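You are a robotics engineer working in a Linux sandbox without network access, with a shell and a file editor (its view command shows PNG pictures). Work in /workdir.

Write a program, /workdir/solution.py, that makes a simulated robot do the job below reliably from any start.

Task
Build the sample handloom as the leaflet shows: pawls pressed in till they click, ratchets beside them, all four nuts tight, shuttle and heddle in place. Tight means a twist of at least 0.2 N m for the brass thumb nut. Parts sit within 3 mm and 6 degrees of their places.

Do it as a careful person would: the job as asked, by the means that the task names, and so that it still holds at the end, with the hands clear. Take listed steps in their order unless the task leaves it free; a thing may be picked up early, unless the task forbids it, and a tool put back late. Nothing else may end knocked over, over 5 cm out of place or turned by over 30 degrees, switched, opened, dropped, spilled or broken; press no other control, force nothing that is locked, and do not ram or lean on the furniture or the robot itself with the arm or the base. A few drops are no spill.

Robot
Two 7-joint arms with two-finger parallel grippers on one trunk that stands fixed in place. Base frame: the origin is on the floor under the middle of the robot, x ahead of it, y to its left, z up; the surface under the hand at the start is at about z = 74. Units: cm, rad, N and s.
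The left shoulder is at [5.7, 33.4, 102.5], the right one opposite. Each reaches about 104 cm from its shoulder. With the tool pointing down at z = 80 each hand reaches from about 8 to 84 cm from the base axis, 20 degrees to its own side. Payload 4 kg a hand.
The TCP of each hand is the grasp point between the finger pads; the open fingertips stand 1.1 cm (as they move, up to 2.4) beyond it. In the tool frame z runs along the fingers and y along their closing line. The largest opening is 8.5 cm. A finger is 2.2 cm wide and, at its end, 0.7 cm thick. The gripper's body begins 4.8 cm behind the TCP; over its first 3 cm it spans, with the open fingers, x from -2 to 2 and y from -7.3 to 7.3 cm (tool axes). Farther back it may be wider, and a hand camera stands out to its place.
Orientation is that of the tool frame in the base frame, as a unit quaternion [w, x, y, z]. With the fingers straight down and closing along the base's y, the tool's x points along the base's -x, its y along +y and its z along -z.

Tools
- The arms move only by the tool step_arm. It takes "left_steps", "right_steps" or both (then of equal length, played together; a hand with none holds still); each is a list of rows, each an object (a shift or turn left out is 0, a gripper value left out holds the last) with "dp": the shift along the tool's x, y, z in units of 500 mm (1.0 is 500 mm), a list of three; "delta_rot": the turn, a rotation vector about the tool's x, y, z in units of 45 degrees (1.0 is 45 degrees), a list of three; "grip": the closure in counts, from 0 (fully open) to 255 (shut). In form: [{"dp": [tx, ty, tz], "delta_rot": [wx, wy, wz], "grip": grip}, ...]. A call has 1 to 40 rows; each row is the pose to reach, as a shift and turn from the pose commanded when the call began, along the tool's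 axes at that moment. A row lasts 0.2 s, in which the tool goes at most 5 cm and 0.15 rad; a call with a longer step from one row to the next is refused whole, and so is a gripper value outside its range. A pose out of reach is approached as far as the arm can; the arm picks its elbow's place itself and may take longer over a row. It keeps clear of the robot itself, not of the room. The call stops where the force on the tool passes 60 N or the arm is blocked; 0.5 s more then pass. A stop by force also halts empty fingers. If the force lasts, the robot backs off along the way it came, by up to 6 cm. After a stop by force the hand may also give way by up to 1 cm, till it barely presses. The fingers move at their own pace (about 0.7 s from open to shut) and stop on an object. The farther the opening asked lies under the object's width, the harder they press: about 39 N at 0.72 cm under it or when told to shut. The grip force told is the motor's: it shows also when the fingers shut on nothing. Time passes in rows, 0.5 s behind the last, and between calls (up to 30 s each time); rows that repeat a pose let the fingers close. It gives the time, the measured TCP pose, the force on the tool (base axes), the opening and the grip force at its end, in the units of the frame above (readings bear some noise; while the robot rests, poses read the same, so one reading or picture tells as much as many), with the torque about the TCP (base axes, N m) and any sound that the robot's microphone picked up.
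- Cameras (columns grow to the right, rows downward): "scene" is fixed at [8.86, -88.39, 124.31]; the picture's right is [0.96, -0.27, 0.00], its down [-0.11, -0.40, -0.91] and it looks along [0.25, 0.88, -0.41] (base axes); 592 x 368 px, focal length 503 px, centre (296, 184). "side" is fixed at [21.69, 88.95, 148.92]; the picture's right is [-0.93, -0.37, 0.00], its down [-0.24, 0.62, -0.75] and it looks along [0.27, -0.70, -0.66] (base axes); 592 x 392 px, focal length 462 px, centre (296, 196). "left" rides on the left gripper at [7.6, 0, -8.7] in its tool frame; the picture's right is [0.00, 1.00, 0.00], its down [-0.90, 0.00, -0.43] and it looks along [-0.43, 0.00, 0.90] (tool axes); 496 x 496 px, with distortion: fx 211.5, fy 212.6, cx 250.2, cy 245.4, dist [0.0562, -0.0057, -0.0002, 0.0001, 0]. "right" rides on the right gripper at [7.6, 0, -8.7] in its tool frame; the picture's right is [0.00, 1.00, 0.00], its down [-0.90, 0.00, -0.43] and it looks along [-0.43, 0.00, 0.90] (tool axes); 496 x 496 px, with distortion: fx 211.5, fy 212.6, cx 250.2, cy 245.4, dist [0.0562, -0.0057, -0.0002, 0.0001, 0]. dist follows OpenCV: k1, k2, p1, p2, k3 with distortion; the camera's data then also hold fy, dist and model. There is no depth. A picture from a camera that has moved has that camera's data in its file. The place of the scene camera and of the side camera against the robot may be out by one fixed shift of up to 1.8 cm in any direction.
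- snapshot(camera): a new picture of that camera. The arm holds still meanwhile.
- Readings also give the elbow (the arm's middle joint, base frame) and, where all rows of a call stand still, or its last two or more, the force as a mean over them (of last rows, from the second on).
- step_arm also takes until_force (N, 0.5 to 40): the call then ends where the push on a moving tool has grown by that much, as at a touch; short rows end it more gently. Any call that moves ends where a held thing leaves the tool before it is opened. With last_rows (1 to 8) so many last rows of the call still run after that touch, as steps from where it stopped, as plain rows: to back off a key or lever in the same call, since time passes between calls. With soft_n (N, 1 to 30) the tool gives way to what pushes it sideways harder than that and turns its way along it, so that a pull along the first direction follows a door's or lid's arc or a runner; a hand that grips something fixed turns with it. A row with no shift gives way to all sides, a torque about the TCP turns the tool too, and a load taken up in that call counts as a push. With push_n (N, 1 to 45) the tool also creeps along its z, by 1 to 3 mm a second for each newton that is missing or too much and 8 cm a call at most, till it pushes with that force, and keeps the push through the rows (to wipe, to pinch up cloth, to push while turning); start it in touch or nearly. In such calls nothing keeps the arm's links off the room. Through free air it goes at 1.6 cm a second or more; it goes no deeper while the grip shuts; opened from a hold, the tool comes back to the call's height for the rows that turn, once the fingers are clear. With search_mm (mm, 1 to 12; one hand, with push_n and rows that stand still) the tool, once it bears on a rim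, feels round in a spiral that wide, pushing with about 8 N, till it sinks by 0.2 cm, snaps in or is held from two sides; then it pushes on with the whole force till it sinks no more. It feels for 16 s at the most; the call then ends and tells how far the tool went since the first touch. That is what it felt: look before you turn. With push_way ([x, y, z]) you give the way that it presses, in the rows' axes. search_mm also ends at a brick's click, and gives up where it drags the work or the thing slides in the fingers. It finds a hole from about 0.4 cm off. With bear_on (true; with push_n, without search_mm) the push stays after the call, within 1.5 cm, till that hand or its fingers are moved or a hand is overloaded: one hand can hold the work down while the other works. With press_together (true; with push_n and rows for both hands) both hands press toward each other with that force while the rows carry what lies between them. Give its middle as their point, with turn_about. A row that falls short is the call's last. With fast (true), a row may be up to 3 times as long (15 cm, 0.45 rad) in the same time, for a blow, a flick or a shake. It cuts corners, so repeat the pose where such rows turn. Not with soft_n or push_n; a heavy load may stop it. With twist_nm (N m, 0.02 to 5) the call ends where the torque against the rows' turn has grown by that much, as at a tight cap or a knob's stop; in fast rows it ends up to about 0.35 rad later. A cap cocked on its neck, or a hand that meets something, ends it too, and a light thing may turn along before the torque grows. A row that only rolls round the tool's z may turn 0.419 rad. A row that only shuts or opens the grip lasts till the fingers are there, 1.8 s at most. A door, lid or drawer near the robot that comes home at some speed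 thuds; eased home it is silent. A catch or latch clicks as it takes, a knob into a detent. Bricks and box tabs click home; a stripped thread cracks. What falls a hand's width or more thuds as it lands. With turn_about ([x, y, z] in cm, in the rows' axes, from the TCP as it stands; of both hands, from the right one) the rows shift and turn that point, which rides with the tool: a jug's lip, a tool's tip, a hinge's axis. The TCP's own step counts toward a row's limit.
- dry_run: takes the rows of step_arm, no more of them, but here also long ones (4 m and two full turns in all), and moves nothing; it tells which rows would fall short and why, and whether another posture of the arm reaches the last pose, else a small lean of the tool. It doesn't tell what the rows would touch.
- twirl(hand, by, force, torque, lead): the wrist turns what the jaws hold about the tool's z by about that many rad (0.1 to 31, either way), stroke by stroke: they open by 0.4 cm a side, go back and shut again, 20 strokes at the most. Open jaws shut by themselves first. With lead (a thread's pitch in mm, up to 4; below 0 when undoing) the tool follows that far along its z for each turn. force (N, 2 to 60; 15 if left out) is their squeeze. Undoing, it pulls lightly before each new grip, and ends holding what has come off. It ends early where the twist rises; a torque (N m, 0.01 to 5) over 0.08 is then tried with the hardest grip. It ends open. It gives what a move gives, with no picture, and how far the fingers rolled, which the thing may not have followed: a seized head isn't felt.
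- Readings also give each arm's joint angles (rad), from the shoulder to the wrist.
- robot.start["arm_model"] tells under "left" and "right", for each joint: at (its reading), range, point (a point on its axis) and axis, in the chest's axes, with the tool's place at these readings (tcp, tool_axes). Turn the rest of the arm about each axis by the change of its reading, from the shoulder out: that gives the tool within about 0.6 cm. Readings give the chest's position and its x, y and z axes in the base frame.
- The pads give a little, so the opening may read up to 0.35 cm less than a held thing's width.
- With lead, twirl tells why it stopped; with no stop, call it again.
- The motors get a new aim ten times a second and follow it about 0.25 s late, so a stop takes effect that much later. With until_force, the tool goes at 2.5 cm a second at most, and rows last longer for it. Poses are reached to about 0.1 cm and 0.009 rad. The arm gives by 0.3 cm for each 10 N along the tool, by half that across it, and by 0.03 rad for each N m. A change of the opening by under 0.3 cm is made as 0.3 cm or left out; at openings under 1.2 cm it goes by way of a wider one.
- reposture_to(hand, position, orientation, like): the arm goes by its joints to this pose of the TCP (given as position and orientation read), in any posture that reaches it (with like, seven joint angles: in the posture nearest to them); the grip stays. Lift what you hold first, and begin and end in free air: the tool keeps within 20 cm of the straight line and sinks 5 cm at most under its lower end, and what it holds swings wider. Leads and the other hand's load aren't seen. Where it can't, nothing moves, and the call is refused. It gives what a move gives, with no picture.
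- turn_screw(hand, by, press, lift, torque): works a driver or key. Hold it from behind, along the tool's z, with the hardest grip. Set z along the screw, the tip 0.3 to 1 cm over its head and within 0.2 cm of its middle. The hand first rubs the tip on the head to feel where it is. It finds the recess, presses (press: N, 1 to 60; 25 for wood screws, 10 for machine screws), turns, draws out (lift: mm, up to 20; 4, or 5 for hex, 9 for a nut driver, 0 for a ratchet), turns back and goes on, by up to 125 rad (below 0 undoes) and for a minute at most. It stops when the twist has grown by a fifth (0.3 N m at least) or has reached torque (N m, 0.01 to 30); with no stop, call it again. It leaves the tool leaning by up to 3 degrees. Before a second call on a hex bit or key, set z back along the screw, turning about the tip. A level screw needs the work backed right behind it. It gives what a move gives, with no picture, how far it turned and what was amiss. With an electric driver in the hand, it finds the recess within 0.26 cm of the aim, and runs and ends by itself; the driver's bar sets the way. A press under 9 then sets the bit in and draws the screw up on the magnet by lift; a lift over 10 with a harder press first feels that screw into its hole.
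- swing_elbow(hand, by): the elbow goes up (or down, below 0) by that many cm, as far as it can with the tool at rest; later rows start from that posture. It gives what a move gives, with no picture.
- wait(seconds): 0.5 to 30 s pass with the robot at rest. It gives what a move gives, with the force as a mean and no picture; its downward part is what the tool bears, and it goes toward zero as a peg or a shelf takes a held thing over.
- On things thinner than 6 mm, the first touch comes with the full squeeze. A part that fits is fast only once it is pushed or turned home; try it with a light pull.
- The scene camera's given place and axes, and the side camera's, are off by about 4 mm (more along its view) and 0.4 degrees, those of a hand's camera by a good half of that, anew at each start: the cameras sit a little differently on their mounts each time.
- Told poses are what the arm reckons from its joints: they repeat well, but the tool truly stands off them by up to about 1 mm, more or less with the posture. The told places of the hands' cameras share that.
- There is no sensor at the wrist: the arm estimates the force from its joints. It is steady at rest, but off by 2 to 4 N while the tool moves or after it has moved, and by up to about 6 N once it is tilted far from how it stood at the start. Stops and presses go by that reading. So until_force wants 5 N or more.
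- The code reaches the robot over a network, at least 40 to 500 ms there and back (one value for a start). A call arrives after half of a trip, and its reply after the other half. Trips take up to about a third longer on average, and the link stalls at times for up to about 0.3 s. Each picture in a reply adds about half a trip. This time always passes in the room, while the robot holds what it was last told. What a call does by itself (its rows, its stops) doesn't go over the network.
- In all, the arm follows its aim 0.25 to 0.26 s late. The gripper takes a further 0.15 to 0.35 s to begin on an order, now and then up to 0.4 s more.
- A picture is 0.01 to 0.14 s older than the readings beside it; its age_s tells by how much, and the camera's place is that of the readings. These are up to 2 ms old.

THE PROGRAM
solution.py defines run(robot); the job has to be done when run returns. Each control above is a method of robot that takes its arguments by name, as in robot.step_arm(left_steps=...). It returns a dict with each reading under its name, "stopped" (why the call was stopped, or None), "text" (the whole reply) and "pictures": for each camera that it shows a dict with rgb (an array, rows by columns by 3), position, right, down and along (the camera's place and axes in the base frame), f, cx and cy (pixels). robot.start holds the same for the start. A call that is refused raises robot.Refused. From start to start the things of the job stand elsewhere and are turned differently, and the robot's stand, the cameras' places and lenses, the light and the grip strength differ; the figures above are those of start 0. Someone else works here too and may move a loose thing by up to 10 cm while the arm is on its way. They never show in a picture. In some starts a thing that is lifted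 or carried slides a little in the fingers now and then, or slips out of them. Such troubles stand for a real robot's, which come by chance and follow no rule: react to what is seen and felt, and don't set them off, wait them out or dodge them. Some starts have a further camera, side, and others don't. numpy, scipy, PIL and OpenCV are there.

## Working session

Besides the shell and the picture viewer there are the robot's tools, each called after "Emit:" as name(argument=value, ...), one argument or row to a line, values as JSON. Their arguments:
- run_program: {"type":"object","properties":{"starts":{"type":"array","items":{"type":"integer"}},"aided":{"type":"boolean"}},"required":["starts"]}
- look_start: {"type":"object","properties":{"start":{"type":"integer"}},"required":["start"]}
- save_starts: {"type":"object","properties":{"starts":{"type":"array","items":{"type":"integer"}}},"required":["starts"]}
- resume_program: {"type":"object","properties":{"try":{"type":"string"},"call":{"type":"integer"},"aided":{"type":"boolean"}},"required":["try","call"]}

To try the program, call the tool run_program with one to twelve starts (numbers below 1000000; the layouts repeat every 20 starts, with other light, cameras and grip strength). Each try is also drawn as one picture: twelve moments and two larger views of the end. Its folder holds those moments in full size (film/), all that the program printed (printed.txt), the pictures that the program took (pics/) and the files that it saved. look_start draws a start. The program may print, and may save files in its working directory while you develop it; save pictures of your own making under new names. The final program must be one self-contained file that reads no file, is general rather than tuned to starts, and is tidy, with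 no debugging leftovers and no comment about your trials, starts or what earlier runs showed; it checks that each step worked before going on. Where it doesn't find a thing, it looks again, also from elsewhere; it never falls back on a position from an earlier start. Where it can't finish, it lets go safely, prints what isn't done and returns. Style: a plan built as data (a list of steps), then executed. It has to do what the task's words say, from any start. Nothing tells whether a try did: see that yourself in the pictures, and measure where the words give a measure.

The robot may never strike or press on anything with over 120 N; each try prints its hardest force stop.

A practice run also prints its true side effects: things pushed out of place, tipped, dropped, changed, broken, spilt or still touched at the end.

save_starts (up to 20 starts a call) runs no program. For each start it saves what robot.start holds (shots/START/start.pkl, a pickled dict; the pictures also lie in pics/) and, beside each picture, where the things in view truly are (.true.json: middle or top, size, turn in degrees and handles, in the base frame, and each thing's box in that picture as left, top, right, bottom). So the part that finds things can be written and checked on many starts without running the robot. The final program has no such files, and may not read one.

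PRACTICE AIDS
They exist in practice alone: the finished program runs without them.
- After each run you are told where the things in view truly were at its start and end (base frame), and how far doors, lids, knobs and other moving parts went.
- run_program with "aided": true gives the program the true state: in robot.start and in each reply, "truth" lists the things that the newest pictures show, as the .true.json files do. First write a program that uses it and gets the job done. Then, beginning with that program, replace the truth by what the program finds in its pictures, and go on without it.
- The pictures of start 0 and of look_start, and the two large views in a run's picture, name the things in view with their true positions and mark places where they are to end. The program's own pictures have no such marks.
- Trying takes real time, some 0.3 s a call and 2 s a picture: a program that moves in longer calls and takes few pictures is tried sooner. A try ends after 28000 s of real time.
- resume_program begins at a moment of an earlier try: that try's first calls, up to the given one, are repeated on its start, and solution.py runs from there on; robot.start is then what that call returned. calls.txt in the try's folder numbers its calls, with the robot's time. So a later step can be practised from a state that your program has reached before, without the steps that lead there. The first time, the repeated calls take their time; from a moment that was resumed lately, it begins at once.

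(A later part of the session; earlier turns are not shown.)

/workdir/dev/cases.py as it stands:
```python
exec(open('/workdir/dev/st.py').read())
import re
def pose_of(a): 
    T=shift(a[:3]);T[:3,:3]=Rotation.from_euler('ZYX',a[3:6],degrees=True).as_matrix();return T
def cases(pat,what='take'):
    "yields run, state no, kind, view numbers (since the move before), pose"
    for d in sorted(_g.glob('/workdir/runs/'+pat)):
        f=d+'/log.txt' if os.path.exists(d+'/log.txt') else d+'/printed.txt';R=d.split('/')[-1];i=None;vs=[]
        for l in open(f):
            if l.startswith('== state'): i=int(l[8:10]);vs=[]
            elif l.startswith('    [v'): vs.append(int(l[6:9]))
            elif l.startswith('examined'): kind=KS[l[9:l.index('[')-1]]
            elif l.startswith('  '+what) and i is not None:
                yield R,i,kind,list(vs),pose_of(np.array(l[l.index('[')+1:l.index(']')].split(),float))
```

Emit:
run_program(
  starts=[181,162,173,180,163,164,167,168,169,170,172,175],
  aided=true,
)

```text
start 181: the program ran to its end; ended at 2137 s after 659 calls; force stops 0; side effects: none; picture: runs/027_start181/film.png
truly, at the start (base frame, cm): loom cheek middle [43.8, 16.2, 77.3], turned -88.0 degrees; heddle block middle [54.7, 33.7, 77.7], turned -143.0 degrees; loom cheek middle [44.5, 20.2, 77.3], turned -90.0 degrees; heddle block middle [61.1, 30.8, 76.7], turned -169.0 degrees; warp beam middle [41.1, -23.9, 77.2], turned -90.0 degrees; cloth beam middle [41.1, -31.6, 77.2], turned -90.0 degrees; bearing block middle [27.3, 20.8, 75.5], turned 104.0 degrees; bearing block middle [32.3, 36.6, 75.5], turned -19.0 degrees; bearing block middle [45.4, 29.9, 75.5], turned 80.0 degrees; bearing block middle [26.1, 30.2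, 75.5], turned -128.0 degrees; rigid heddle middle [44.5, 25.5, 79.2], turned 0.0 degrees; orange stick shuttle middle [44.5, -38.5, 76.2], turned 0.0 degrees; ratchet pawl middle [27.5, -9.5, 78.0], turned -90.0 degrees; ratchet pawl middle [27.5, -15.5, 78.0], turned -90.0 degrees; brass thumb nut middle [32.5, -49.3, 75.1], turned -15.0 degrees; brass thumb nut middle [39.0, -48.3, 75.6], turned -118.0 degrees
truly, at the end (base frame, cm): loom cheek middle [44.8, 8.9, 78.9], turned -90.0 degrees; heddle block middle [44.8, -14.1, 82.9], turned -90.0 degrees; loom cheek middle [44.7, -14.1, 78.9], turned -90.0 degrees; heddle block middle [44.8, 8.9, 82.9], turned 90.0 degrees; warp beam middle [54.8, -4.3, 81.1], turned -180.0 degrees; cloth beam middle [34.8, -4.2, 81.1], turned 180.0 degrees; bearing block middle [35.9, 8.9, 82.1], turned 90.0 degrees; bearing block middle [53.6, 8.9, 82.1], turned -90.0 degrees; bearing block middle [35.8, -14.1, 82.1], turned 90.0 degrees; bearing block middle [53.6, -14.1, 82.1], turned -90.0 degrees; rigid heddle middle [44.7, -2.6, 86.6], turned 90.0 degrees; orange stick shuttle middle [41.1, -2.6, 81.1], turned 90.0 degrees; ratchet pawl middle [51.7, -16.8, 78.3], turned -90.0 degrees; ratchet pawl middle [37.6, -16.7, 78.3], turned -90.0 degrees; brass thumb nut middle [37.5, -14.1, 83.6], turned -64.0 degrees; brass thumb nut middle [52.0, 8.8, 83.6], turned -126.0 degrees

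start 162: the program ran to its end; ended at 1951 s after 694 calls; force stops 0; side effects: none; picture: runs/027_start162/film.png
truly, at the start (base frame, cm): loom cheek middle [64.5, 25.0, 77.3], turned -90.0 degrees; heddle block middle [74.2, 43.5, 77.7], turned -122.0 degrees; loom cheek middle [64.5, 30.2, 77.3], turned -90.0 degrees; heddle block middle [84.0, 40.3, 76.7], turned 43.0 degrees; warp beam middle [61.2, -13.9, 77.2], turned -90.0 degrees; cloth beam middle [61.2, -21.6, 77.2], turned -90.0 degrees; bearing block middle [54.7, 41.1, 75.5], turned -148.0 degrees; bearing block middle [50.1, 50.4, 75.3], turned 63.0 degrees; bearing block middle [47.6, 44.2, 75.5], turned 118.0 degrees; bearing block middle [65.5, 46.5, 75.5], turned -90.0 degrees; rigid heddle middle [64.5, 35.5, 79.2], turned 0.0 degrees; orange stick shuttle middle [64.5, -28.5, 76.2], turned 0.0 degrees; ratchet pawl middle [47.5, 0.5, 78.0], turned -90.0 degrees; ratchet pawl middle [47.5, -5.5, 78.0], turned -90.0 degrees; brass thumb nut middle [50.5, -36.1, 75.6], turned 164.0 degrees; brass thumb nut middle [55.0, -40.2, 74.8], turned 169.0 degrees
truly, at the end (base frame, cm): loom cheek middle [61.7, 17.9, 78.9], turned -91.0 degrees; heddle block middle [61.7, 17.9, 82.9], turned 89.0 degrees; loom cheek middle [61.4, -5.0, 78.9], turned -91.0 degrees; heddle block middle [61.4, -5.1, 82.9], turned -91.0 degrees; warp beam middle [71.5, 4.7, 81.1], turned 179.0 degrees; cloth beam middle [51.5, 4.9, 81.1], turned 179.0 degrees; bearing block middle [70.3, -5.1, 82.1], turned -91.0 degrees; bearing block middle [52.5, -5.0, 82.1], turned 89.0 degrees; bearing block middle [52.8, 17.9, 82.1], turned 90.0 degrees; bearing block middle [70.5, 17.8, 82.1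], turned -91.0 degrees; rigid heddle middle [61.6, 6.4, 86.6], turned 89.0 degrees; orange stick shuttle middle [57.7, 6.4, 81.1], turned 90.0 degrees; ratchet pawl middle [54.3, -7.6, 78.3], turned -91.0 degrees; ratchet pawl middle [68.4, -7.8, 78.3], turned -90.0 degrees; brass thumb nut middle [68.8, 17.8, 83.6], turned 103.0 degrees; brass thumb nut middle [54.4, 18.0, 83.6], turned 162.0 degrees

start 173: the program ran to its end; ended at 1794 s after 649 calls; force stops 0; side effects: none; picture: runs/027_start173/film.png
truly, at the start (base frame, cm): loom cheek middle [49.5, 25.0, 77.3], turned -90.0 degrees; heddle block middle [32.9, 44.2, 77.5], turned -42.0 degrees; loom cheek middle [49.5, 30.2, 77.3], turned -90.0 degrees; heddle block middle [67.5, 48.2, 76.7], turned -55.0 degrees; warp beam middle [46.2, -13.9, 77.2], turned -90.0 degrees; cloth beam middle [46.2, -21.6, 77.2], turned -90.0 degrees; bearing block middle [39.1, 41.7, 75.5], turned 116.0 degrees; bearing block middle [40.0, 48.5, 75.5], turned -93.0 degrees; bearing block middle [51.0, 40.3, 75.5], turned 132.0 degrees; bearing block middle [30.8, 33.4, 75.5], turned -141.0 degrees; rigid heddle middle [49.5, 35.5, 79.2], turned 0.0 degrees; orange stick shuttle middle [49.5, -28.5, 76.2], turned 0.0 degrees; ratchet pawl middle [32.5, 0.5, 78.0], turned -90.0 degrees; ratchet pawl middle [32.5, -5.5, 78.0], turned -90.0 degrees; brass thumb nut middle [35.6, -39.5, 74.9], turned -10.0 degrees; brass thumb nut middle [47.1, -39.9, 74.8], turned -93.0 degrees
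truly, at the end (base frame, cm): loom cheek middle [49.5, 19.1, 78.9], turned -91.0 degrees; heddle block middle [49.1, -4.0, 82.9], turned -91.0 degrees; loom cheek middle [49.1, -3.9, 78.9], turned -91.0 degrees; heddle block middle [49.5, 19.1, 82.9], turned 89.0 degrees; warp beam middle [59.3, 5.9, 81.1], turned 179.0 degrees; cloth beam middle [39.3, 6.0, 81.1], turned 179.0 degrees; bearing block middle [40.7, 19.3, 82.1], turned 89.0 degrees; bearing block middle [58.5, 18.9, 82.1], turned -91.0 degrees; bearing block middle [58.1, -4.0, 82.1], turned -91.0 degrees; bearing block middle [40.3, -3.9, 82.1], turned 90.0 degrees; rigid heddle middle [49.3, 7.5, 86.6], turned 89.0 degrees; orange stick shuttle middle [45.6, 7.6, 81.1], turned -91.0 degrees; ratchet pawl middle [42.1, -6.4, 78.3], turned -91.0 degrees; ratchet pawl middle [56.2, -6.6, 78.3], turned -91.0 degrees; brass thumb nut middle [42.0, -3.8, 83.6], turned -19.0 degrees; brass thumb nut middle [56.4, -4.0, 83.6], turned -102.0 degrees

start 180: the program ran to its end; ended at 2129 s after 853 calls; force stops 0; side effects: none; picture: runs/027_start180/film.png
truly, at the start (base frame, cm): loom cheek middle [44.5, 25.0, 77.3], turned -90.0 degrees; heddle block middle [29.3, 27.7, 77.5], turned -28.0 degrees; loom cheek middle [48.0, 30.3, 77.3], turned 88.0 degrees; heddle block middle [64.8, 47.9, 75.0], turned 69.0 degrees; warp beam middle [41.2, -13.9, 77.2], turned -90.0 degrees; cloth beam middle [41.2, -21.6, 77.2], turned -90.0 degrees; bearing block middle [28.3, 39.8, 75.5], turned 81.0 degrees; bearing block middle [28.5, 46.1, 75.5], turned -89.0 degrees; bearing block middle [45.5, 41.0, 75.5], turned -90.0 degrees; bearing block middle [25.9, 34.3, 75.5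], turned 76.0 degrees; rigid heddle middle [44.5, 35.5, 79.2], turned 0.0 degrees; orange stick shuttle middle [44.5, -28.5, 76.2], turned 0.0 degrees; ratchet pawl middle [27.5, 0.5, 78.0], turned -90.0 degrees; ratchet pawl middle [27.5, -5.5, 78.0], turned -90.0 degrees; brass thumb nut middle [32.3, -34.1, 75.6], turned 168.0 degrees; brass thumb nut middle [40.9, -37.4, 75.6], turned -172.0 degrees
truly, at the end (base frame, cm): loom cheek middle [44.4, 18.9, 78.9], turned -90.0 degrees; heddle block middle [44.4, -4.0, 82.9], turned -90.0 degrees; loom cheek middle [44.3, -4.0, 78.9], turned 90.0 degrees; heddle block middle [44.4, 18.9, 82.9], turned 90.0 degrees; warp beam middle [54.4, 5.8, 81.1], turned 180.0 degrees; cloth beam middle [34.4, 5.8, 81.1], turned 180.0 degrees; bearing block middle [35.5, 19.0, 82.1], turned 90.0 degrees; bearing block middle [53.3, 18.9, 82.1], turned -90.0 degrees; bearing block middle [53.3, -4.0, 82.1], turned -90.0 degrees; bearing block middle [35.5, -4.0, 82.1], turned 90.0 degrees; rigid heddle middle [44.4, 7.4, 86.6], turned 90.0 degrees; orange stick shuttle middle [40.6, 7.6, 81.1], turned 90.0 degrees; ratchet pawl middle [37.3, -6.6, 78.3], turned -90.0 degrees; ratchet pawl middle [51.4, -6.7, 78.3], turned -89.0 degrees; brass thumb nut middle [51.6, -4.1, 83.6], turned 155.0 degrees; brass thumb nut middle [37.3, 19.0, 83.6], turned 176.0 degrees
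back left bearing block: a bearing block slipped out of the left hand
front right bearing block: the bearing block is not squarely between the fingers
left heddle block: a heddle block slipped out of the left hand
left heddle block: a heddle block slipped out of the left hand
right heddle block: a heddle block slipped out of the right hand

start 163: the program ran to its end; ended at 1805 s after 669 calls; force stops 0; side effects: none; picture: runs/027_start163/film.png
truly, at the start (base frame, cm): loom cheek middle [49.5, 20.0, 77.3], turned -90.0 degrees; heddle block middle [57.7, 38.8, 77.6], turned -126.0 degrees; loom cheek middle [49.5, 25.2, 77.3], turned -90.0 degrees; heddle block middle [65.6, 43.4, 76.7], turned -19.0 degrees; warp beam middle [46.1, -18.9, 77.2], turned -90.0 degrees; cloth beam middle [46.1, -26.6, 77.2], turned -90.0 degrees; bearing block middle [32.5, 40.9, 75.5], turned -83.0 degrees; bearing block middle [40.7, 41.8, 75.5], turned 123.0 degrees; bearing block middle [36.1, 34.5, 75.5], turned -114.0 degrees; bearing block middle [49.2, 41.1, 75.5], turned 9.0 degrees; rigid heddle middle [49.5, 30.5, 79.2], turned 0.0 degrees; orange stick shuttle middle [49.5, -33.5, 76.2], turned 0.0 degrees; ratchet pawl middle [32.5, -4.5, 78.0], turned -90.0 degrees; ratchet pawl middle [32.5, -10.5, 78.0], turned -90.0 degrees; brass thumb nut middle [37.0, -44.6, 74.9], turned -71.0 degrees; brass thumb nut middle [49.2, -44.9, 75.3], turned 4.0 degrees
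truly, at the end (base frame, cm): loom cheek middle [49.5, 13.9, 78.9], turned -90.0 degrees; heddle block middle [49.4, -9.2, 82.9], turned -90.0 degrees; loom cheek middle [49.5, -9.1, 78.9], turned -90.0 degrees; heddle block middle [49.5, 13.9, 82.9], turned 90.0 degrees; warp beam middle [59.5, 0.7, 81.1], turned 180.0 degrees; cloth beam middle [39.5, 0.8, 81.1], turned -180.0 degrees; bearing block middle [40.6, -9.1, 82.1], turned 90.0 degrees; bearing block middle [40.6, 13.8, 82.1], turned 90.0 degrees; bearing block middle [58.3, -9.1, 82.1], turned -90.0 degrees; bearing block middle [58.4, 13.9, 82.1], turned -90.0 degrees; rigid heddle middle [49.5, 2.3, 86.6], turned -90.0 degrees; orange stick shuttle middle [45.7, 2.4, 81.1], turned -90.0 degrees; ratchet pawl middle [56.5, -11.7, 78.3], turned -90.0 degrees; ratchet pawl middle [42.4, -11.7, 78.3], turned -90.0 degrees; brass thumb nut middle [56.7, -9.1, 83.6], turned -90.0 degrees; brass thumb nut middle [42.3, -9.1, 83.6], turned -125.0 degrees
back right nut: the thumb nut is no longer where it was
A thumb nut is no longer where it was.
A thumb nut is no longer where it was.

start 164: the program ran to its end; ended at 2490 s after 965 calls; force stops 0; side effects: none; picture: runs/027_start164/film.png
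truly, at the start (base frame, cm): loom cheek middle [44.5, 15.0, 77.3], turned -90.0 degrees; heddle block middle [34.7, 32.6, 77.5], turned -75.0 degrees; loom cheek middle [44.5, 20.2, 77.3], turned -90.0 degrees; heddle block middle [61.8, 26.6, 76.7], turned 36.0 degrees; warp beam middle [41.2, -23.9, 77.2], turned -90.0 degrees; cloth beam middle [41.2, -31.6, 77.2], turned -90.0 degrees; bearing block middle [36.3, 28.5, 75.5], turned -92.0 degrees; bearing block middle [28.2, 40.4, 75.3], turned -144.0 degrees; bearing block middle [45.5, 31.0, 75.5], turned -90.0 degrees; bearing block middle [25.3, 30.7, 75.5], turned 177.0 degrees; rigid heddle middle [44.5, 25.5, 79.2], turned 0.0 degrees; orange stick shuttle middle [44.5, -38.5, 76.2], turned 0.0 degrees; ratchet pawl middle [27.5, -9.5, 78.0], turned -90.0 degrees; ratchet pawl middle [27.5, -15.5, 78.0], turned -90.0 degrees; brass thumb nut middle [30.3, -46.0, 75.6], turned 26.0 degrees; brass thumb nut middle [36.0, -50.0, 75.3], turned -171.0 degrees
truly, at the end (base frame, cm): loom cheek middle [44.6, 8.9, 78.9], turned -90.0 degrees; heddle block middle [44.6, -14.1, 82.9], turned -90.0 degrees; loom cheek middle [44.6, -14.1, 78.9], turned -90.0 degrees; heddle block middle [44.6, 8.9, 82.9], turned 90.0 degrees; warp beam middle [54.6, -4.3, 81.1], turned 180.0 degrees; cloth beam middle [34.6, -4.2, 81.1], turned 180.0 degrees; bearing block middle [35.6, -14.0, 82.1], turned 89.0 degrees; bearing block middle [35.8, 8.9, 82.1], turned 89.0 degrees; bearing block middle [53.4, 8.9, 82.1], turned -90.0 degrees; bearing block middle [53.4, -14.0, 82.1], turned -89.0 degrees; rigid heddle middle [44.7, -2.6, 86.6], turned 90.0 degrees; orange stick shuttle middle [40.9, -2.6, 81.1], turned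 -90.0 degrees; ratchet pawl middle [51.6, -16.7, 78.3], turned -90.0 degrees; ratchet pawl middle [37.5, -16.7, 78.3], turned -90.0 degrees; brass thumb nut middle [37.4, 8.9, 83.6], turned 18.0 degrees; brass thumb nut middle [37.4, -14.1, 83.6], turned 148.0 degrees
back left bearing block: the bearing block is no longer where it was
A bearing block is no longer where it was.
left heddle block: a heddle block slipped out of the left hand
right heddle block: no hand can take the heddle block as it lies
right heddle block: no hand can take the heddle block as it lies
right heddle block: no hand can take the heddle block as it lies
right heddle block: a heddle block slipped out of the right hand
heddle: a heddle slipped out of the left hand

start 167: the program ran to its end; ended at 1783 s after 643 calls; force stops 1, the hardest at 60 N; side effects: none; picture: runs/027_start167/film.png
truly, at the start (base frame, cm): loom cheek middle [44.5, 20.0, 77.3], turned -90.0 degrees; heddle block middle [54.5, 36.0, 77.7], turned 90.0 degrees; loom cheek middle [44.5, 25.2, 77.3], turned -90.0 degrees; heddle block middle [63.1, 33.9, 76.7], turned 128.0 degrees; warp beam middle [41.2, -18.9, 77.2], turned -90.0 degrees; cloth beam middle [41.2, -26.6, 77.2], turned -90.0 degrees; bearing block middle [39.2, 36.2, 75.5], turned 1.0 degrees; bearing block middle [32.3, 44.0, 75.5], turned 38.0 degrees; bearing block middle [45.5, 36.0, 75.5], turned -90.0 degrees; bearing block middle [25.9, 41.7, 75.5], turned -28.0 degrees; rigid heddle middle [44.5, 30.5, 79.2], turned 0.0 degrees; orange stick shuttle middle [44.5, -33.5, 76.2], turned 0.0 degrees; ratchet pawl middle [27.5, -4.5, 78.0], turned -90.0 degrees; ratchet pawl middle [27.5, -10.5, 78.0], turned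 -90.0 degrees; brass thumb nut middle [33.4, -38.5, 75.6], turned -180.0 degrees; brass thumb nut middle [34.5, -44.5, 74.9], turned 76.0 degrees
truly, at the end (base frame, cm): loom cheek middle [45.7, 13.2, 78.9], turned -94.0 degrees; heddle block middle [45.6, 13.3, 82.9], turned 87.0 degrees; loom cheek middle [44.2, -9.7, 78.9], turned -94.0 degrees; heddle block middle [44.2, -9.8, 82.9], turned -93.0 degrees; warp beam middle [54.8, -0.7, 81.1], turned 177.0 degrees; cloth beam middle [34.9, 0.8, 81.1], turned 176.0 degrees; bearing block middle [35.4, -9.3, 82.1], turned 87.0 degrees; bearing block middle [54.6, 12.6, 82.1], turned -93.0 degrees; bearing block middle [53.1, -10.3, 82.1], turned -94.0 degrees; bearing block middle [36.8, 13.7, 82.1], turned 86.0 degrees; rigid heddle middle [44.9, 1.7, 86.6], turned 87.0 degrees; orange stick shuttle middle [41.2, 2.0, 81.1], turned -94.0 degrees; ratchet pawl middle [37.0, -11.9, 78.3], turned -93.0 degrees; ratchet pawl middle [51.1, -12.8, 78.3], turned -4.0 degrees; brass thumb nut middle [51.4, -10.2, 83.6], turned 168.0 degrees; brass thumb nut middle [37.0, -9.3, 83.6], turned 54.0 degrees
front left bearing block: the bearing block is not squarely between the fingers

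start 168: the program ran to its end; ended at 1913 s after 668 calls; force stops 0; side effects: none; picture: runs/027_start168/film.png
truly, at the start (base frame, cm): loom cheek middle [64.5, 15.0, 77.3], turned -90.0 degrees; heddle block middle [74.5, 31.0, 77.7], turned 90.0 degrees; loom cheek middle [69.8, 20.5, 77.3], turned 92.0 degrees; heddle block middle [83.2, 27.9, 76.7], turned 37.0 degrees; warp beam middle [61.2, -23.9, 77.2], turned -90.0 degrees; cloth beam middle [61.2, -31.6, 77.2], turned -90.0 degrees; bearing block middle [52.9, 30.5, 75.5], turned -76.0 degrees; bearing block middle [53.5, 37.7, 75.5], turned -95.0 degrees; bearing block middle [63.4, 32.2, 75.5], turned 104.0 degrees; bearing block middle [65.5, 36.5, 75.5], turned -90.0 degrees; rigid heddle middle [64.5, 25.5, 79.2], turned 0.0 degrees; orange stick shuttle middle [64.5, -38.5, 76.2], turned 0.0 degrees; ratchet pawl middle [47.5, -9.5, 78.0], turned -90.0 degrees; ratchet pawl middle [47.5, -15.5, 78.0], turned -90.0 degrees; brass thumb nut middle [54.5, -43.5, 75.6], turned 163.0 degrees; brass thumb nut middle [59.8, -47.7, 75.6], turned 165.0 degrees
truly, at the end (base frame, cm): loom cheek middle [64.5, 8.8, 78.9], turned -90.0 degrees; heddle block middle [64.6, 8.9, 82.9], turned 90.0 degrees; loom cheek middle [64.5, -14.1, 78.9], turned 90.0 degrees; heddle block middle [64.5, -14.1, 82.9], turned -90.0 degrees; warp beam middle [74.6, -4.1, 81.1], turned -180.0 degrees; cloth beam middle [54.6, -4.3, 81.1], turned -180.0 degrees; bearing block middle [73.5, -14.1, 82.1], turned -90.0 degrees; bearing block middle [55.6, 8.9, 82.1], turned 90.0 degrees; bearing block middle [55.6, -14.2, 82.1], turned 91.0 degrees; bearing block middle [73.5, 8.9, 82.1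], turned -89.0 degrees; rigid heddle middle [64.6, -2.7, 86.6], turned -90.0 degrees; orange stick shuttle middle [60.7, -2.7, 81.1], turned -89.0 degrees; ratchet pawl middle [57.5, -16.8, 78.3], turned -90.0 degrees; ratchet pawl middle [71.6, -16.7, 78.3], turned -90.0 degrees; brass thumb nut middle [57.3, 8.8, 83.6], turned 160.0 degrees; brass thumb nut middle [71.8, -14.1, 83.6], turned 163.0 degrees
front right bearing block: a bearing block slipped out of the left hand

start 169: the program ran to its end; ended at 2277 s after 798 calls; force stops 0; side effects: none; picture: runs/027_start169/film.png
truly, at the start (base frame, cm): loom cheek middle [49.5, 25.0, 77.3], turned -90.0 degrees; heddle block middle [59.5, 41.0, 77.7], turned 90.0 degrees; loom cheek middle [49.5, 30.2, 77.3], turned -90.0 degrees; heddle block middle [65.5, 40.1, 76.7], turned -165.0 degrees; warp beam middle [46.2, -13.9, 77.2], turned -90.0 degrees; cloth beam middle [46.2, -21.6, 77.2], turned -90.0 degrees; bearing block middle [50.2, 40.3, 75.5], turned 69.0 degrees; bearing block middle [31.0, 36.2, 75.5], turned 19.0 degrees; bearing block middle [33.1, 28.2, 75.5], turned 82.0 degrees; bearing block middle [50.5, 46.5, 75.5], turned -90.0 degrees; rigid heddle middle [49.5, 35.5, 79.2], turned 0.0 degrees; orange stick shuttle middle [49.5, -28.5, 76.2], turned 0.0 degrees; ratchet pawl middle [32.5, 0.5, 78.0], turned -90.0 degrees; ratchet pawl middle [32.5, -5.5, 78.0], turned -90.0 degrees; brass thumb nut middle [34.5, -33.2, 75.6], turned 14.0 degrees; brass thumb nut middle [40.5, -36.5, 75.6], turned -45.0 degrees
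truly, at the end (base frame, cm): loom cheek middle [49.8, 19.5, 78.9], turned -91.0 degrees; heddle block middle [49.8, 19.5, 82.9], turned 89.0 degrees; loom cheek middle [49.2, -3.4, 78.9], turned -91.0 degrees; heddle block middle [49.2, -3.5, 82.9], turned -91.0 degrees; warp beam middle [59.5, 6.1, 81.1], turned 179.0 degrees; cloth beam middle [39.5, 6.7, 81.1], turned 178.0 degrees; bearing block middle [58.0, -3.6, 82.1], turned -91.0 degrees; bearing block middle [40.3, -3.3, 82.1], turned 89.0 degrees; bearing block middle [40.8, 19.8, 82.1], turned 89.0 degrees; bearing block middle [58.6, 19.3, 82.1], turned -91.0 degrees; rigid heddle middle [49.4, 8.0, 86.6], turned 89.0 degrees; orange stick shuttle middle [45.7, 8.1, 81.1], turned -92.0 degrees; ratchet pawl middle [42.0, -5.8, 78.3], turned -92.0 degrees; ratchet pawl middle [56.1, -6.2, 78.3], turned -92.0 degrees; brass thumb nut middle [41.9, -3.2, 83.6], turned 11.0 degrees; brass thumb nut middle [56.3, -3.6, 83.6], turned -48.0 degrees
back right bearing block: the bearing block is not squarely between the fingers
front right bearing block: a bearing block slipped out of the left hand
A bearing block is no longer where it was.
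A bearing block is no longer where it was.
A bearing block is no longer where it was.
front right bearing block: the bearing block is no longer where it was
A bearing block is no longer where it was.
shuttle: a shuttle slipped out of the right hand

start 170: the program ran to its end; ended at 2185 s after 697 calls; force stops 0; side effects: none; picture: runs/027_start170/film.png
truly, at the start (base frame, cm): loom cheek middle [60.6, 20.5, 77.3], turned -94.0 degrees; heddle block middle [70.0, 33.6, 77.5], turned -91.0 degrees; loom cheek middle [64.5, 25.2, 77.3], turned -90.0 degrees; heddle block middle [80.9, 41.0, 76.7], turned -75.0 degrees; warp beam middle [61.2, -18.9, 77.2], turned -90.0 degrees; cloth beam middle [61.2, -26.6, 77.2], turned -90.0 degrees; bearing block middle [55.7, 39.0, 75.5], turned -171.0 degrees; bearing block middle [45.8, 34.1, 75.5], turned -69.0 degrees; bearing block middle [66.2, 38.0, 75.5], turned 92.0 degrees; bearing block middle [65.5, 41.5, 75.5], turned -90.0 degrees; rigid heddle middle [64.5, 30.5, 79.2], turned 0.0 degrees; orange stick shuttle middle [64.5, -33.5, 76.2], turned 0.0 degrees; ratchet pawl middle [47.5, -4.5, 78.0], turned -90.0 degrees; ratchet pawl middle [47.5, -10.5, 78.0], turned -90.0 degrees; brass thumb nut middle [53.7, -45.4, 74.8], turned 59.0 degrees; brass thumb nut middle [64.0, -44.2, 75.2], turned 17.0 degrees
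truly, at the end (base frame, cm): loom cheek middle [62.8, 14.1, 78.9], turned -89.0 degrees; heddle block middle [62.8, 14.2, 82.9], turned 91.0 degrees; loom cheek middle [63.2, -8.9, 78.9], turned -89.0 degrees; heddle block middle [63.2, -8.9, 82.9], turned -89.0 degrees; warp beam middle [73.1, 1.1, 81.1], turned -179.0 degrees; cloth beam middle [53.0, 0.8, 81.1], turned -179.0 degrees; bearing block middle [53.9, 14.0, 82.1], turned 91.0 degrees; bearing block middle [71.7, 14.3, 82.1], turned -88.0 degrees; bearing block middle [54.2, -9.1, 82.1], turned 91.0 degrees; bearing block middle [72.1, -8.7, 82.1], turned -88.0 degrees; rigid heddle middle [63.0, 2.5, 86.6], turned -89.0 degrees; orange stick shuttle middle [59.2, 2.5, 81.1], turned -89.0 degrees; ratchet pawl middle [56.1, -11.6, 78.3], turned -89.0 degrees; ratchet pawl middle [70.2, -11.4, 78.3], turned -89.0 degrees; brass thumb nut middle [70.1, 14.2, 83.6], turned 56.0 degrees; brass thumb nut middle [55.9, -9.0, 83.6], turned 12.0 degrees
front left nut: a thumb nut slipped out of the right hand

start 172: the program ran to its end; ended at 1885 s after 654 calls; force stops 0; side effects: none; picture: runs/027_start172/film.png
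truly, at the start (base frame, cm): loom cheek middle [59.5, 20.0, 77.3], turned -90.0 degrees; heddle block middle [69.5, 36.0, 77.7], turned 90.0 degrees; loom cheek middle [59.5, 25.2, 77.3], turned -90.0 degrees; heddle block middle [78.7, 44.0, 75.0], turned -97.0 degrees; warp beam middle [56.2, -18.9, 77.2], turned -90.0 degrees; cloth beam middle [56.2, -26.6, 77.2], turned -90.0 degrees; bearing block middle [42.7, 31.2, 75.5], turned -66.0 degrees; bearing block middle [46.1, 44.8, 75.4], turned -26.0 degrees; bearing block middle [43.1, 37.9, 75.5], turned -110.0 degrees; bearing block middle [41.4, 25.8, 75.5], turned -88.0 degrees; rigid heddle middle [59.5, 30.5, 79.2], turned 0.0 degrees; orange stick shuttle middle [59.5, -33.5, 76.2], turned 0.0 degrees; ratchet pawl middle [42.5, -4.5, 78.0], turned -90.0 degrees; ratchet pawl middle [42.5, -10.5, 78.0], turned -90.0 degrees; brass thumb nut middle [48.6, -41.2, 75.6], turned -145.0 degrees; brass thumb nut middle [58.7, -41.7, 75.6], turned -157.0 degrees
truly, at the end (base frame, cm): loom cheek middle [59.4, 13.7, 78.9], turned -92.0 degrees; heddle block middle [59.4, 13.7, 82.9], turned 89.0 degrees; loom cheek middle [58.8, -9.3, 78.9], turned -92.0 degrees; heddle block middle [58.8, -9.3, 82.9], turned -92.0 degrees; warp beam middle [69.0, 0.2, 81.1], turned 178.0 degrees; cloth beam middle [49.0, 0.9, 81.1], turned 178.0 degrees; bearing block middle [50.5, 14.0, 82.1], turned 88.0 degrees; bearing block middle [49.9, -9.1, 82.1], turned 89.0 degrees; bearing block middle [68.3, 13.5, 82.1], turned -92.0 degrees; bearing block middle [67.7, -9.5, 82.1], turned -92.0 degrees; rigid heddle middle [59.1, 2.2, 86.6], turned 89.0 degrees; orange stick shuttle middle [55.3, 2.4, 81.1], turned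 89.0 degrees; ratchet pawl middle [51.7, -11.7, 78.3], turned -91.0 degrees; ratchet pawl middle [65.8, -12.1, 78.3], turned -91.0 degrees; brass thumb nut middle [66.0, -9.5, 83.6], turned -158.0 degrees; brass thumb nut middle [51.6, -9.1, 83.6], turned -173.0 degrees

start 175: the program ran to its end; ended at 2141 s after 700 calls; force stops 0; side effects: none; picture: runs/027_start175/film.png
truly, at the start (base frame, cm): loom cheek middle [64.5, 30.0, 77.3], turned -90.0 degrees; heddle block middle [59.3, 44.6, 77.5], turned -40.0 degrees; loom cheek middle [64.5, 35.2, 77.3], turned -90.0 degrees; heddle block middle [79.8, 51.5, 76.7], turned 165.0 degrees; warp beam middle [61.2, -8.9, 77.2], turned -90.0 degrees; cloth beam middle [61.2, -16.6, 77.2], turned -90.0 degrees; bearing block middle [49.8, 41.8, 75.5], turned -169.0 degrees; bearing block middle [56.8, 54.1, 75.5], turned -139.0 degrees; bearing block middle [65.5, 46.0, 75.5], turned -90.0 degrees; bearing block middle [45.9, 31.6, 75.5], turned 45.0 degrees; rigid heddle middle [64.5, 40.5, 79.2], turned 0.0 degrees; orange stick shuttle middle [64.5, -23.5, 76.2], turned 0.0 degrees; ratchet pawl middle [47.5, 5.5, 78.0], turned -90.0 degrees; ratchet pawl middle [47.5, -0.5, 78.0], turned -90.0 degrees; brass thumb nut middle [54.3, -30.8, 75.6], turned -176.0 degrees; brass thumb nut middle [58.9, -35.1, 74.8], turned 155.0 degrees
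truly, at the end (base frame, cm): loom cheek middle [61.5, 27.1, 78.9], turned -88.0 degrees; heddle block middle [62.1, 4.2, 82.9], turned -88.0 degrees; loom cheek middle [62.2, 4.2, 78.9], turned -88.0 degrees; heddle block middle [61.5, 27.1, 82.9], turned 92.0 degrees; warp beam middle [71.9, 14.3, 81.1], turned -178.0 degrees; cloth beam middle [51.9, 13.7, 81.1], turned -178.0 degrees; bearing block middle [71.1, 4.4, 82.1], turned -88.0 degrees; bearing block middle [70.3, 27.3, 82.1], turned -89.0 degrees; bearing block middle [53.3, 3.8, 82.1], turned 93.0 degrees; bearing block middle [52.5, 26.9, 82.1], turned 91.0 degrees; rigid heddle middle [61.8, 15.7, 86.6], turned -88.0 degrees; orange stick shuttle middle [58.0, 15.6, 81.1], turned 92.0 degrees; ratchet pawl middle [55.2, 1.3, 78.3], turned -88.0 degrees; ratchet pawl middle [69.3, 1.8, 78.3], turned -88.0 degrees; brass thumb nut middle [54.2, 26.9, 83.6], turned 178.0 degrees; brass thumb nut middle [69.4, 4.4, 83.6], turned 149.0 degrees
```

```bash
cd /workdir; cat dev/final_off.py; cat dev/show.sh; OMP_NUM_THREADS=1 python3 -W ignore dev/final_off.py '027_*'
```

```text
"true offsets of all parts from their seats at the end of aided runs (base frame from the built parts), with the last audit"
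exec(open('/workdir/dev/cases.py').read())
import sys
for d in sorted(_g.glob('/workdir/runs/'+sys.argv[1])):
    R=d.split('/')[-1]
    n=max(int(f[-7:-4]) for f in _g.glob(f'{d}/v*.pkl'))
    t=V(R,n).d['truth'];P=lambda s:np.array(sorted([e['centre'] for e in t if s in e['name']],key=lambda c:(round(c[1]/10),c[0])))
    ck,pw,nu,po=P('cheek'),P('pawl'),P('nut'),P('heddle block')
    c=ck.mean(0)
    A=[(0,-11.5),(0,11.5)];B=list(ck[:,:2])
    for p in pw: A.append((np.sign(p[0]-c[0])*7.06,-14.15));B.append(p[:2])
    for p in nu: A.append((np.sign(p[0]-c[0])*7.2,np.sign(p[1]-c[1])*11.5));B.append(p[:2])
    A,B=np.array(A)@(1,1j),np.array(B)@(1,1j)
    r=np.vdot(A-A.mean(),B-B.mean());r/=abs(r);o=B.mean()-r*A.mean()
    loc=lambda p:(complex(*p[:2])-o)/r
    f=lambda z:'(%+.2f %+.2f)'%(z.real,z.imag)
    L=open(d+'/log.txt').read().split('\n')
    last=lambda k:[l for l in L if l.startswith('  confirm '+k)][-1].split('[')[2].split(']')[0]
    print(R[-3:],'warp',f(loc(P('warp')[0])-(10-1.71j)),last('warp'),'| cloth',f(loc(P('cloth')[0])-(-10-1.71j)),last('cloth'),'| sh',f(loc(P('shuttle')[0])+3.8),'hed',f(loc(P('rigid')[0])),
      'bear',' '.join('%+.2f'%(abs(loc(p).real)-8.9) for p in P('bearing')))
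show () 
{ 
    awk "/== state$2/,/== state$3/" runs/*$1/log.txt | sed 's/^    \[\(v[0-9]*\) c[0-9]*\]/\1/' | grep -v '^  ref\|^  bottom\|^time' | cut -c1-${4:-170} | awk '/^v[0-9]+$/{if(!p)printf "%s-",$0; p=$0; next} {if(p)printf "%s ",p; p=""; print}'
}
162 warp (+0.01 +0.09) 0.03 0.01 -0.03 | cloth (+0.01 +0.06) 0.02 -0.03 -0.08 | sh (-0.01 -0.08) hed (+0.09 -0.03) bear +0.02 -0.02 -0.06 -0.04
163 warp (+0.01 +0.00) -0 -0.06 -0.03 | cloth (+0.01 +0.09) 0.04 -0.01 -0.07 | sh (+0.01 -0.02) hed (+0.01 -0.12) bear -0.02 -0.08 -0.00 +0.00
164 warp (+0.01 +0.00) -0.04 0.06 -0.01 | cloth (+0.01 +0.09) 0.01 0.06 -0.07 | sh (+0.11 -0.02) hed (+0.11 -0.01) bear +0.08 -0.08 -0.10 -0.10
167 warp (-0.01 -0.10) 0.08 0.07 -0.06 | cloth (+0.03 +0.12) -0.03 -0.04 -0.04 | sh (+0.04 +0.01) hed (-0.05 -0.05) bear -0.08 +0.01 +0.00 +0.03
168 warp (+0.08 +0.21) 0.01 0.04 -0.03 | cloth (+0.08 +0.07) 0.01 -0.05 -0.11 | sh (-0.02 -0.05) hed (+0.08 -0.07) bear +0.05 +0.05 -0.02 +0.12
169 warp (+0.09 +0.00) 0.08 -0.02 -0.06 | cloth (+0.08 +0.03) 0.07 0 -0.08 | sh (+0.04 -0.11) hed (-0.06 -0.10) bear -0.07 -0.03 +0.10 -0.09
170 warp (+0.09 +0.07) 0.09 0.03 0.02 | cloth (-0.01 +0.02) -0.02 0.06 -0.08 | sh (+0.01 -0.07) hed (+0.01 -0.12) bear +0.04 +0.07 +0.05 -0.04
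172 warp (-0.06 -0.04) 0.03 -0.09 -0.05 | cloth (-0.07 +0.13) -0.01 0.08 -0.06 | sh (-0.01 +0.09) hed (-0.01 -0.01) bear +0.01 -0.00 +0.02 -0.01
173 warp (-0.01 +0.13) -0.01 0.16 -0.04 | cloth (-0.01 -0.05) -0.01 -0.1 -0.03 | sh (+0.06 -0.07) hed (-0.03 -0.12) bear -0.03 +0.03 -0.10 +0.10
175 warp (+0.04 +0.02) 0.03 0.02 -0.01 | cloth (+0.03 +0.07) 0.08 -0.01 -0.11 | sh (-0.01 +0.06) hed (-0.01 +0.04) bear -0.01 +0.02 +0.04 -0.04
180 warp (+0.00 +0.09) -0.03 0.04 0.02 | cloth (+0.00 -0.00) 0.02 -0.01 0.05 | sh (-0.01 +0.12) hed (-0.01 -0.07) bear -0.05 +0.05 +0.06 -0.06
181 warp (+0.07 +0.08) 0.05 0.05 -0.04 | cloth (+0.07 +0.07) 0.05 0.01 -0.07 | sh (+0.16 -0.00) hed (-0.04 +0.02) bear -0.02 +0.02 +0.01 -0.11
```

```bash
cd /workdir && grep -n "!c" runs/027_start167/log.txt | grep -v -i "click\|snap" | cut -c1-260 | head; grep -n "state\|not squarely" runs/027_start167/log.txt | head -40
```

```text
206:    !c262 step_arm time_s: 444.4 | stops so far: 1, the hardest at 60 N | stopped in row 1 (left hand): the force on the tool passed its limit at 60 N (the readings are from after the stop); the commanded pose is now the measured one
46:== state00 at call 59
64:== state01 at call 85
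83:== state02 at call 112
106:== state03 at call 139
129:== state04 at call 166
153:== state05 at call 192
177:== state06 at call 219
199:== state07 at call 250
208:front left bearing block: the bearing block is not squarely between the fingers
238:== state08 at call 302
258:== state09 at call 326
281:== state10 at call 354
312:== state11 at call 392
343:== state12 at call 429
374:== state13 at call 466
417:== state14 at call 525
441:== state15 at call 551
465:== state16 at call 578
489:== state17 at call 606
```

```bash
cd /workdir && source dev/show.sh; show 027_start167 07 08 260; grep -n "" runs/027_start167/calls.txt | sed -n 255,268p | cut -c1-200
```

```text
== state07 at call 250
v075-v076 examined bearing block [39.17 36.1 75.48 90.92 0 0] 0.84 2
move front left bearing block left True 2.02 [39.19 34.6 78.22 -89.08 0 -180] [38.13 13.59 84.83 -3.35 0 180] (-1.50 0 0) 3.40
v077-v077   take left [39.16 36.1 75.47 90.99 0 0] by [0 0 -0.01 0.07 0 0] 0.85 0.84 40
    !c262 step_arm time_s: 444.4 | stops so far: 1, the hardest at 60 N | stopped in row 1 (left hand): the force on the tool passed its limit at 60 N (the readings are from after the stop); the commanded pose is now the measured one
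  held 0.00 [0 0.06 -0.45 -0.14 -0.25 -0.4] [-0.8 0.6 0.1]
front left bearing block: the bearing block is not squarely between the fingers
v078-v080   base [44.88 1.66 76.4 -3.31] by [0.04 -0.01 0.04] 0.69 2861
  confirm bearing block [0.47 -0.54 1.43] [0.02 -0.03 -0.09] 0.73 52
  confirm cloth beam [-0.01 0.01 0.18] [-0.03 -0.04 -0.04] 0.84 490
v081-v081   unwind left [31.42 43.07 83.77 -120.22 -18.36 156] [24.27 47.19 83.85 -120 -18 -156]
v082-v082 examined bearing block [25.89 41.63 75.43 61.69 0 0] 0.84 2
move front left bearing block left True 3.08 [25.48 40.86 77.78 -118.31 -15 -180] [37.53 13.61 84.45 -3.31 -15 180] (-1.50 0 0) 3.40
v083-v083   take left [25.9 41.62 75.42 61.78 0 0] by [0 -0.01 -0.01 0.09 0 0] 0.86 0.90 67
  held 2.00 [0 -0.07 0.03 -0.26 -0.22 -0.11] [-0.7 -1 -0.2]
v084-v085   in hand ([0 0 0] 0.56) 41
  base [44.88 1.69 76.4 -3.36] by [0 0.03 -0.05] 0.72 546
  lowered [0.04 -0.01 1.31] [-2.7 -2.1 -0.1]
  pushed [-0 0.02 0.5]
  wriggled [0.03 -0.1 -0.11]
v086-v086   base [44.87 1.69 76.4 -3.38] by [-0.01 0 -0.01] 0.72 505
v087-v087   base [44.81 1.69 76.4 -3.47] by [-0.07 0 -0.1] 0.65 641
  confirm bearing block [-0.39 -1.52 0.61] [-0.01 -0.07 -0.02] 0.72 151
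front left bearing block: done
== state08 at call 302
255:255 434.8 s snapshot
256:256 436.0 s step_arm
257:257 438.2 s step_arm
258:258 439.3 s step_arm
259:259 439.4 s snapshot
260:260 440.2 s step_arm
261:261 442.6 s step_arm
262:262 444.4 s step_arm
263:263 445.8 s step_arm
264:264 446.8 s step_arm
265:265 448.2 s step_arm
266:266 451.8 s step_arm
267:267 452.6 s step_arm
268:268 452.7 s snapshot
```

```bash
cd /workdir && cat dev/dbg.py | head -70; cat dev/hist.py
```

```text
import glob as _g, pickle, sys, os, time, resource
for _f in sorted(_g.glob(os.environ.get('SRC','/workdir/src')+'/[a-y]_*.py')): exec(compile(open(_f).read(),_f,'exec'))
np.set_printoptions(precision=3,suppress=True,linewidth=170)
CAMT=frame([7.6,0,-8.7],[-0.9022,0,-0.4313],[-0.4313,0,0.9022])
def oldview(f,mount=None,opening=8.52):
    pic=pickle.load(open(f+'.pkl','rb'))['pic']; v=View(pic,mount)
    v.blockers=(gripper(opening)).moved(v.told@inv(CAMT)); v.name=f.split('/')[-1]; return v
def draw(view,items,others=Solids(),sc=3,crop=True,size=None,reach=2):
    im=cv2.resize(view.rgb[...,::-1],None,fx=sc,fy=sc,interpolation=cv2.INTER_CUBIC); allp=[]
    for shape,T in items:
        e=match_edges(view,shape,T,others,reach); allp.append(view.project(apply(T,shape.skin)))
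        for p,m,s in zip(e.pixels,e.misses,e.strengths):
            c=(0,255,0) if s*np.exp(-0.5*(m/0.8)**2)>0.5 else (255,255,0)
            cv2.circle(im,tuple(np.round(((p+0.5)*sc-0.5)*16).astype(int)),14,c,-1,cv2.LINE_AA,4)
    if crop and allp:
        a=np.concatenate(allp); lo=np.clip(a.min(0)-12,0,480);hi=np.clip(a.max(0)+12,16,496)
        im=im[int(lo[1]*sc):int(hi[1]*sc),int(lo[0]*sc):int(hi[0]*sc)]
    im=cv2.rotate(im,cv2.ROTATE_180)
    if size:
        k=size/max(im.shape[:2]); im=cv2.resize(im,None,fx=k,fy=k,interpolation=cv2.INTER_AREA if k<1 else cv2.INTER_CUBIC)
    return im
def sheet(name,ims,W=1800):
    rows=[];cur=[]
    for im in ims:
        im=im[:,:W]
        if sum(i.shape[1] for i in cur)+im.shape[1]>W: rows.append(cur);cur=[]
        cur.append(im)
    rows.append(cur);out=[]
    for r in rows:
        h=max(i.shape[0] for i in r); a=np.hstack([cv2.copyMakeBorder(i,0,h-len(i),0,0,0) for i in r]); out.append(a)
    w=max(a.shape[1] for a in out)
    cv2.imwrite('/workdir/v/'+name+'.png',np.vstack([cv2.copyMakeBorder(a,0,0,0,w-a.shape[1],0) for a in out]))
def lines(views,shape,T,others=Solids(),reach=3,minn=8,thr=0.05):
    "per straight model edge: how far it should move (part frame)"
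    G={}
    for v in views:
        e=match_edges(v,shape,T,others,reach); P=apply(inv(T),e.points);S=e.slopes@T[:3,:3]
        for p,s,m,w in zip(P,S,e.misses,e.strengths):
            a=np.argmin(abs(s)); 
            if abs(s[a])>0.02*norm(s) or w<0.5 or (shape.solids.is_rod.any() and shape.solids[shape.solids.is_rod].distance(p)[0]<0.01): continue
            k=('xyz'[a],)+tuple(np.round(np.delete(p,a),2)+0.0); G.setdefault(k,[]).append((*np.delete(s,a),m))
    for k in sorted(G):
        A=np.array(G[k])
        if len(A)<minn: continue
        w=np.ones(len(A))
        for _ in range(10):
            N=(A[:,:2].T*w)@A[:,:2]+np.eye(2)*20;x=np.linalg.solve(N,(A[:,:2].T*w)@A[:,2]);r=A[:,2]-A[:,:2]@x;w=1/(1+(r/0.5)**2)
        if (abs(x)>thr).any(): print(k[0],np.array(k[1:]),'->',(np.array(k[1:])+x).round(2),'n',len(A),'sd',np.sqrt(np.diag(inv(N))).round(2),'r %.2f'%np.median(abs(r)))
def ypr(T): return np.r_[T[:3,3],Rotation.from_matrix(T[:3,:3]).as_euler('ZYX',degrees=True)].round(2)
PIC=dict(f=211.5,fy=212.6,cx=250.2,cy=245.4,dist=(0.0562,-0.0057))
def load(f):
    d=pickle.load(open(f if f.endswith('.pkl') else f+'.pkl','rb')); T=d['told']
    v=View(dict(PIC,rgb=cv2.imdecode(d['rgb'],1),position=T[:3,3],down=T[:3,1],along=T[:3,2]),d['mount'],Solids(*d['blockers'])); v.d=d; return v
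def raw(v,sc=1.2,c=None,r=None):
    im=v.rgb[...,::-1]
    if c is not None:
        u=np.round(v.project(np.array(c,float))).astype(int); im=cv2.copyMakeBorder(im,r,r,r,r,0)[u[1]:u[1]+2*r,u[0]:u[0]+2*r]
    return cv2.rotate(cv2.resize(im,None,fx=sc,fy=sc,interpolation=cv2.INTER_CUBIC),cv2.ROTATE_180)
def ortho(view,o,u,v,nu,nv,S=40,g=1):
    a=(np.arange(int(nu*S))+0.5)/S-nu/2;b=nv/2-(np.arange(int(nv*S))+0.5)/S
    A,B=np.meshgrid(a,b);W=np.array(o,float)+A[...,None]*np.array(u,float)+B[...,None]*np.array(v,float)
    uv=view.project(W).astype(np.float32)
    im=cv2.remap(view.rgb,uv[...,0],uv[...,1],cv2.INTER_CUBIC)[...,::-1].copy()
    ks=[k for k in range(-int(nu/2),int(nu/2)+1) if k%g==0];js=[k for k in range(-int(nv/2),int(nv/2)+1) if k%g==0]
    for k in ks:
        x=int((k+nu/2)*S); cv2.putText(im,str(k),(x-6,12),0,0.35,(0,255,255),1)
        for j in js: y=int((nv/2-j)*S); im[max(y-1,0):y+1,max(x-1,0):x+1]=(0,255,0)
    for j in js: cv2.putText(im,str(j),(2,int((nv/2-j)*S)+4),0,0.35,(0,255,255),1)
    return im
def DBG(*a): pass
"hist.py RUN [name] : when things truly changed place while not held"
exec(open('/workdir/dev/cases.py').read())
for d in sorted(_g.glob('/workdir/runs/'+sys.argv[1])):
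  R=d.split('/')[-1];known=[];print(R);st={};i=-1
  for l in open(d+'/log.txt'):
    if l.startswith('== state'): i=int(l[8:10])
    if l.startswith('    [v'): st[int(l[6:9])]=i
  for f in sorted(_g.glob(d+'/v[0-9]*.pkl')):
    D=pickle.load(open(f,'rb'));n=int(f[-7:-4])
    for t in D['truth'] or []:
        if len(sys.argv)>2 and sys.argv[2] not in t['name']: continue
        c=np.array(t['centre'])
        if D['held'] and norm(apply(D['tool'],D['held'][1][:3,3])-c)<3: continue
        if c[2]>78 and D['base'] is not None and norm((c-D['base'][:3,3])[:2])<19: continue
        same=[k for k in known if k['name']==t['name']]
        k=min(same,key=lambda k:norm(k['centre']-c),default=None)
        if k is None or norm(k['centre']-c)>0.4 or abs(k['tilt']-t['tilt'])>5 and 'beam' not in t['name']:
            if st.get(n,0)>=0: print('  v%03d s%02d'%(n,st.get(n,-1)),t['name'],c.round(1),t['yaw'],t['tilt'],'from',k and (np.round(k['centre'],1),k['tilt'],'v%d'%k['n']))
            known.append(dict(t,n=n))
        else: k['n']=n
```

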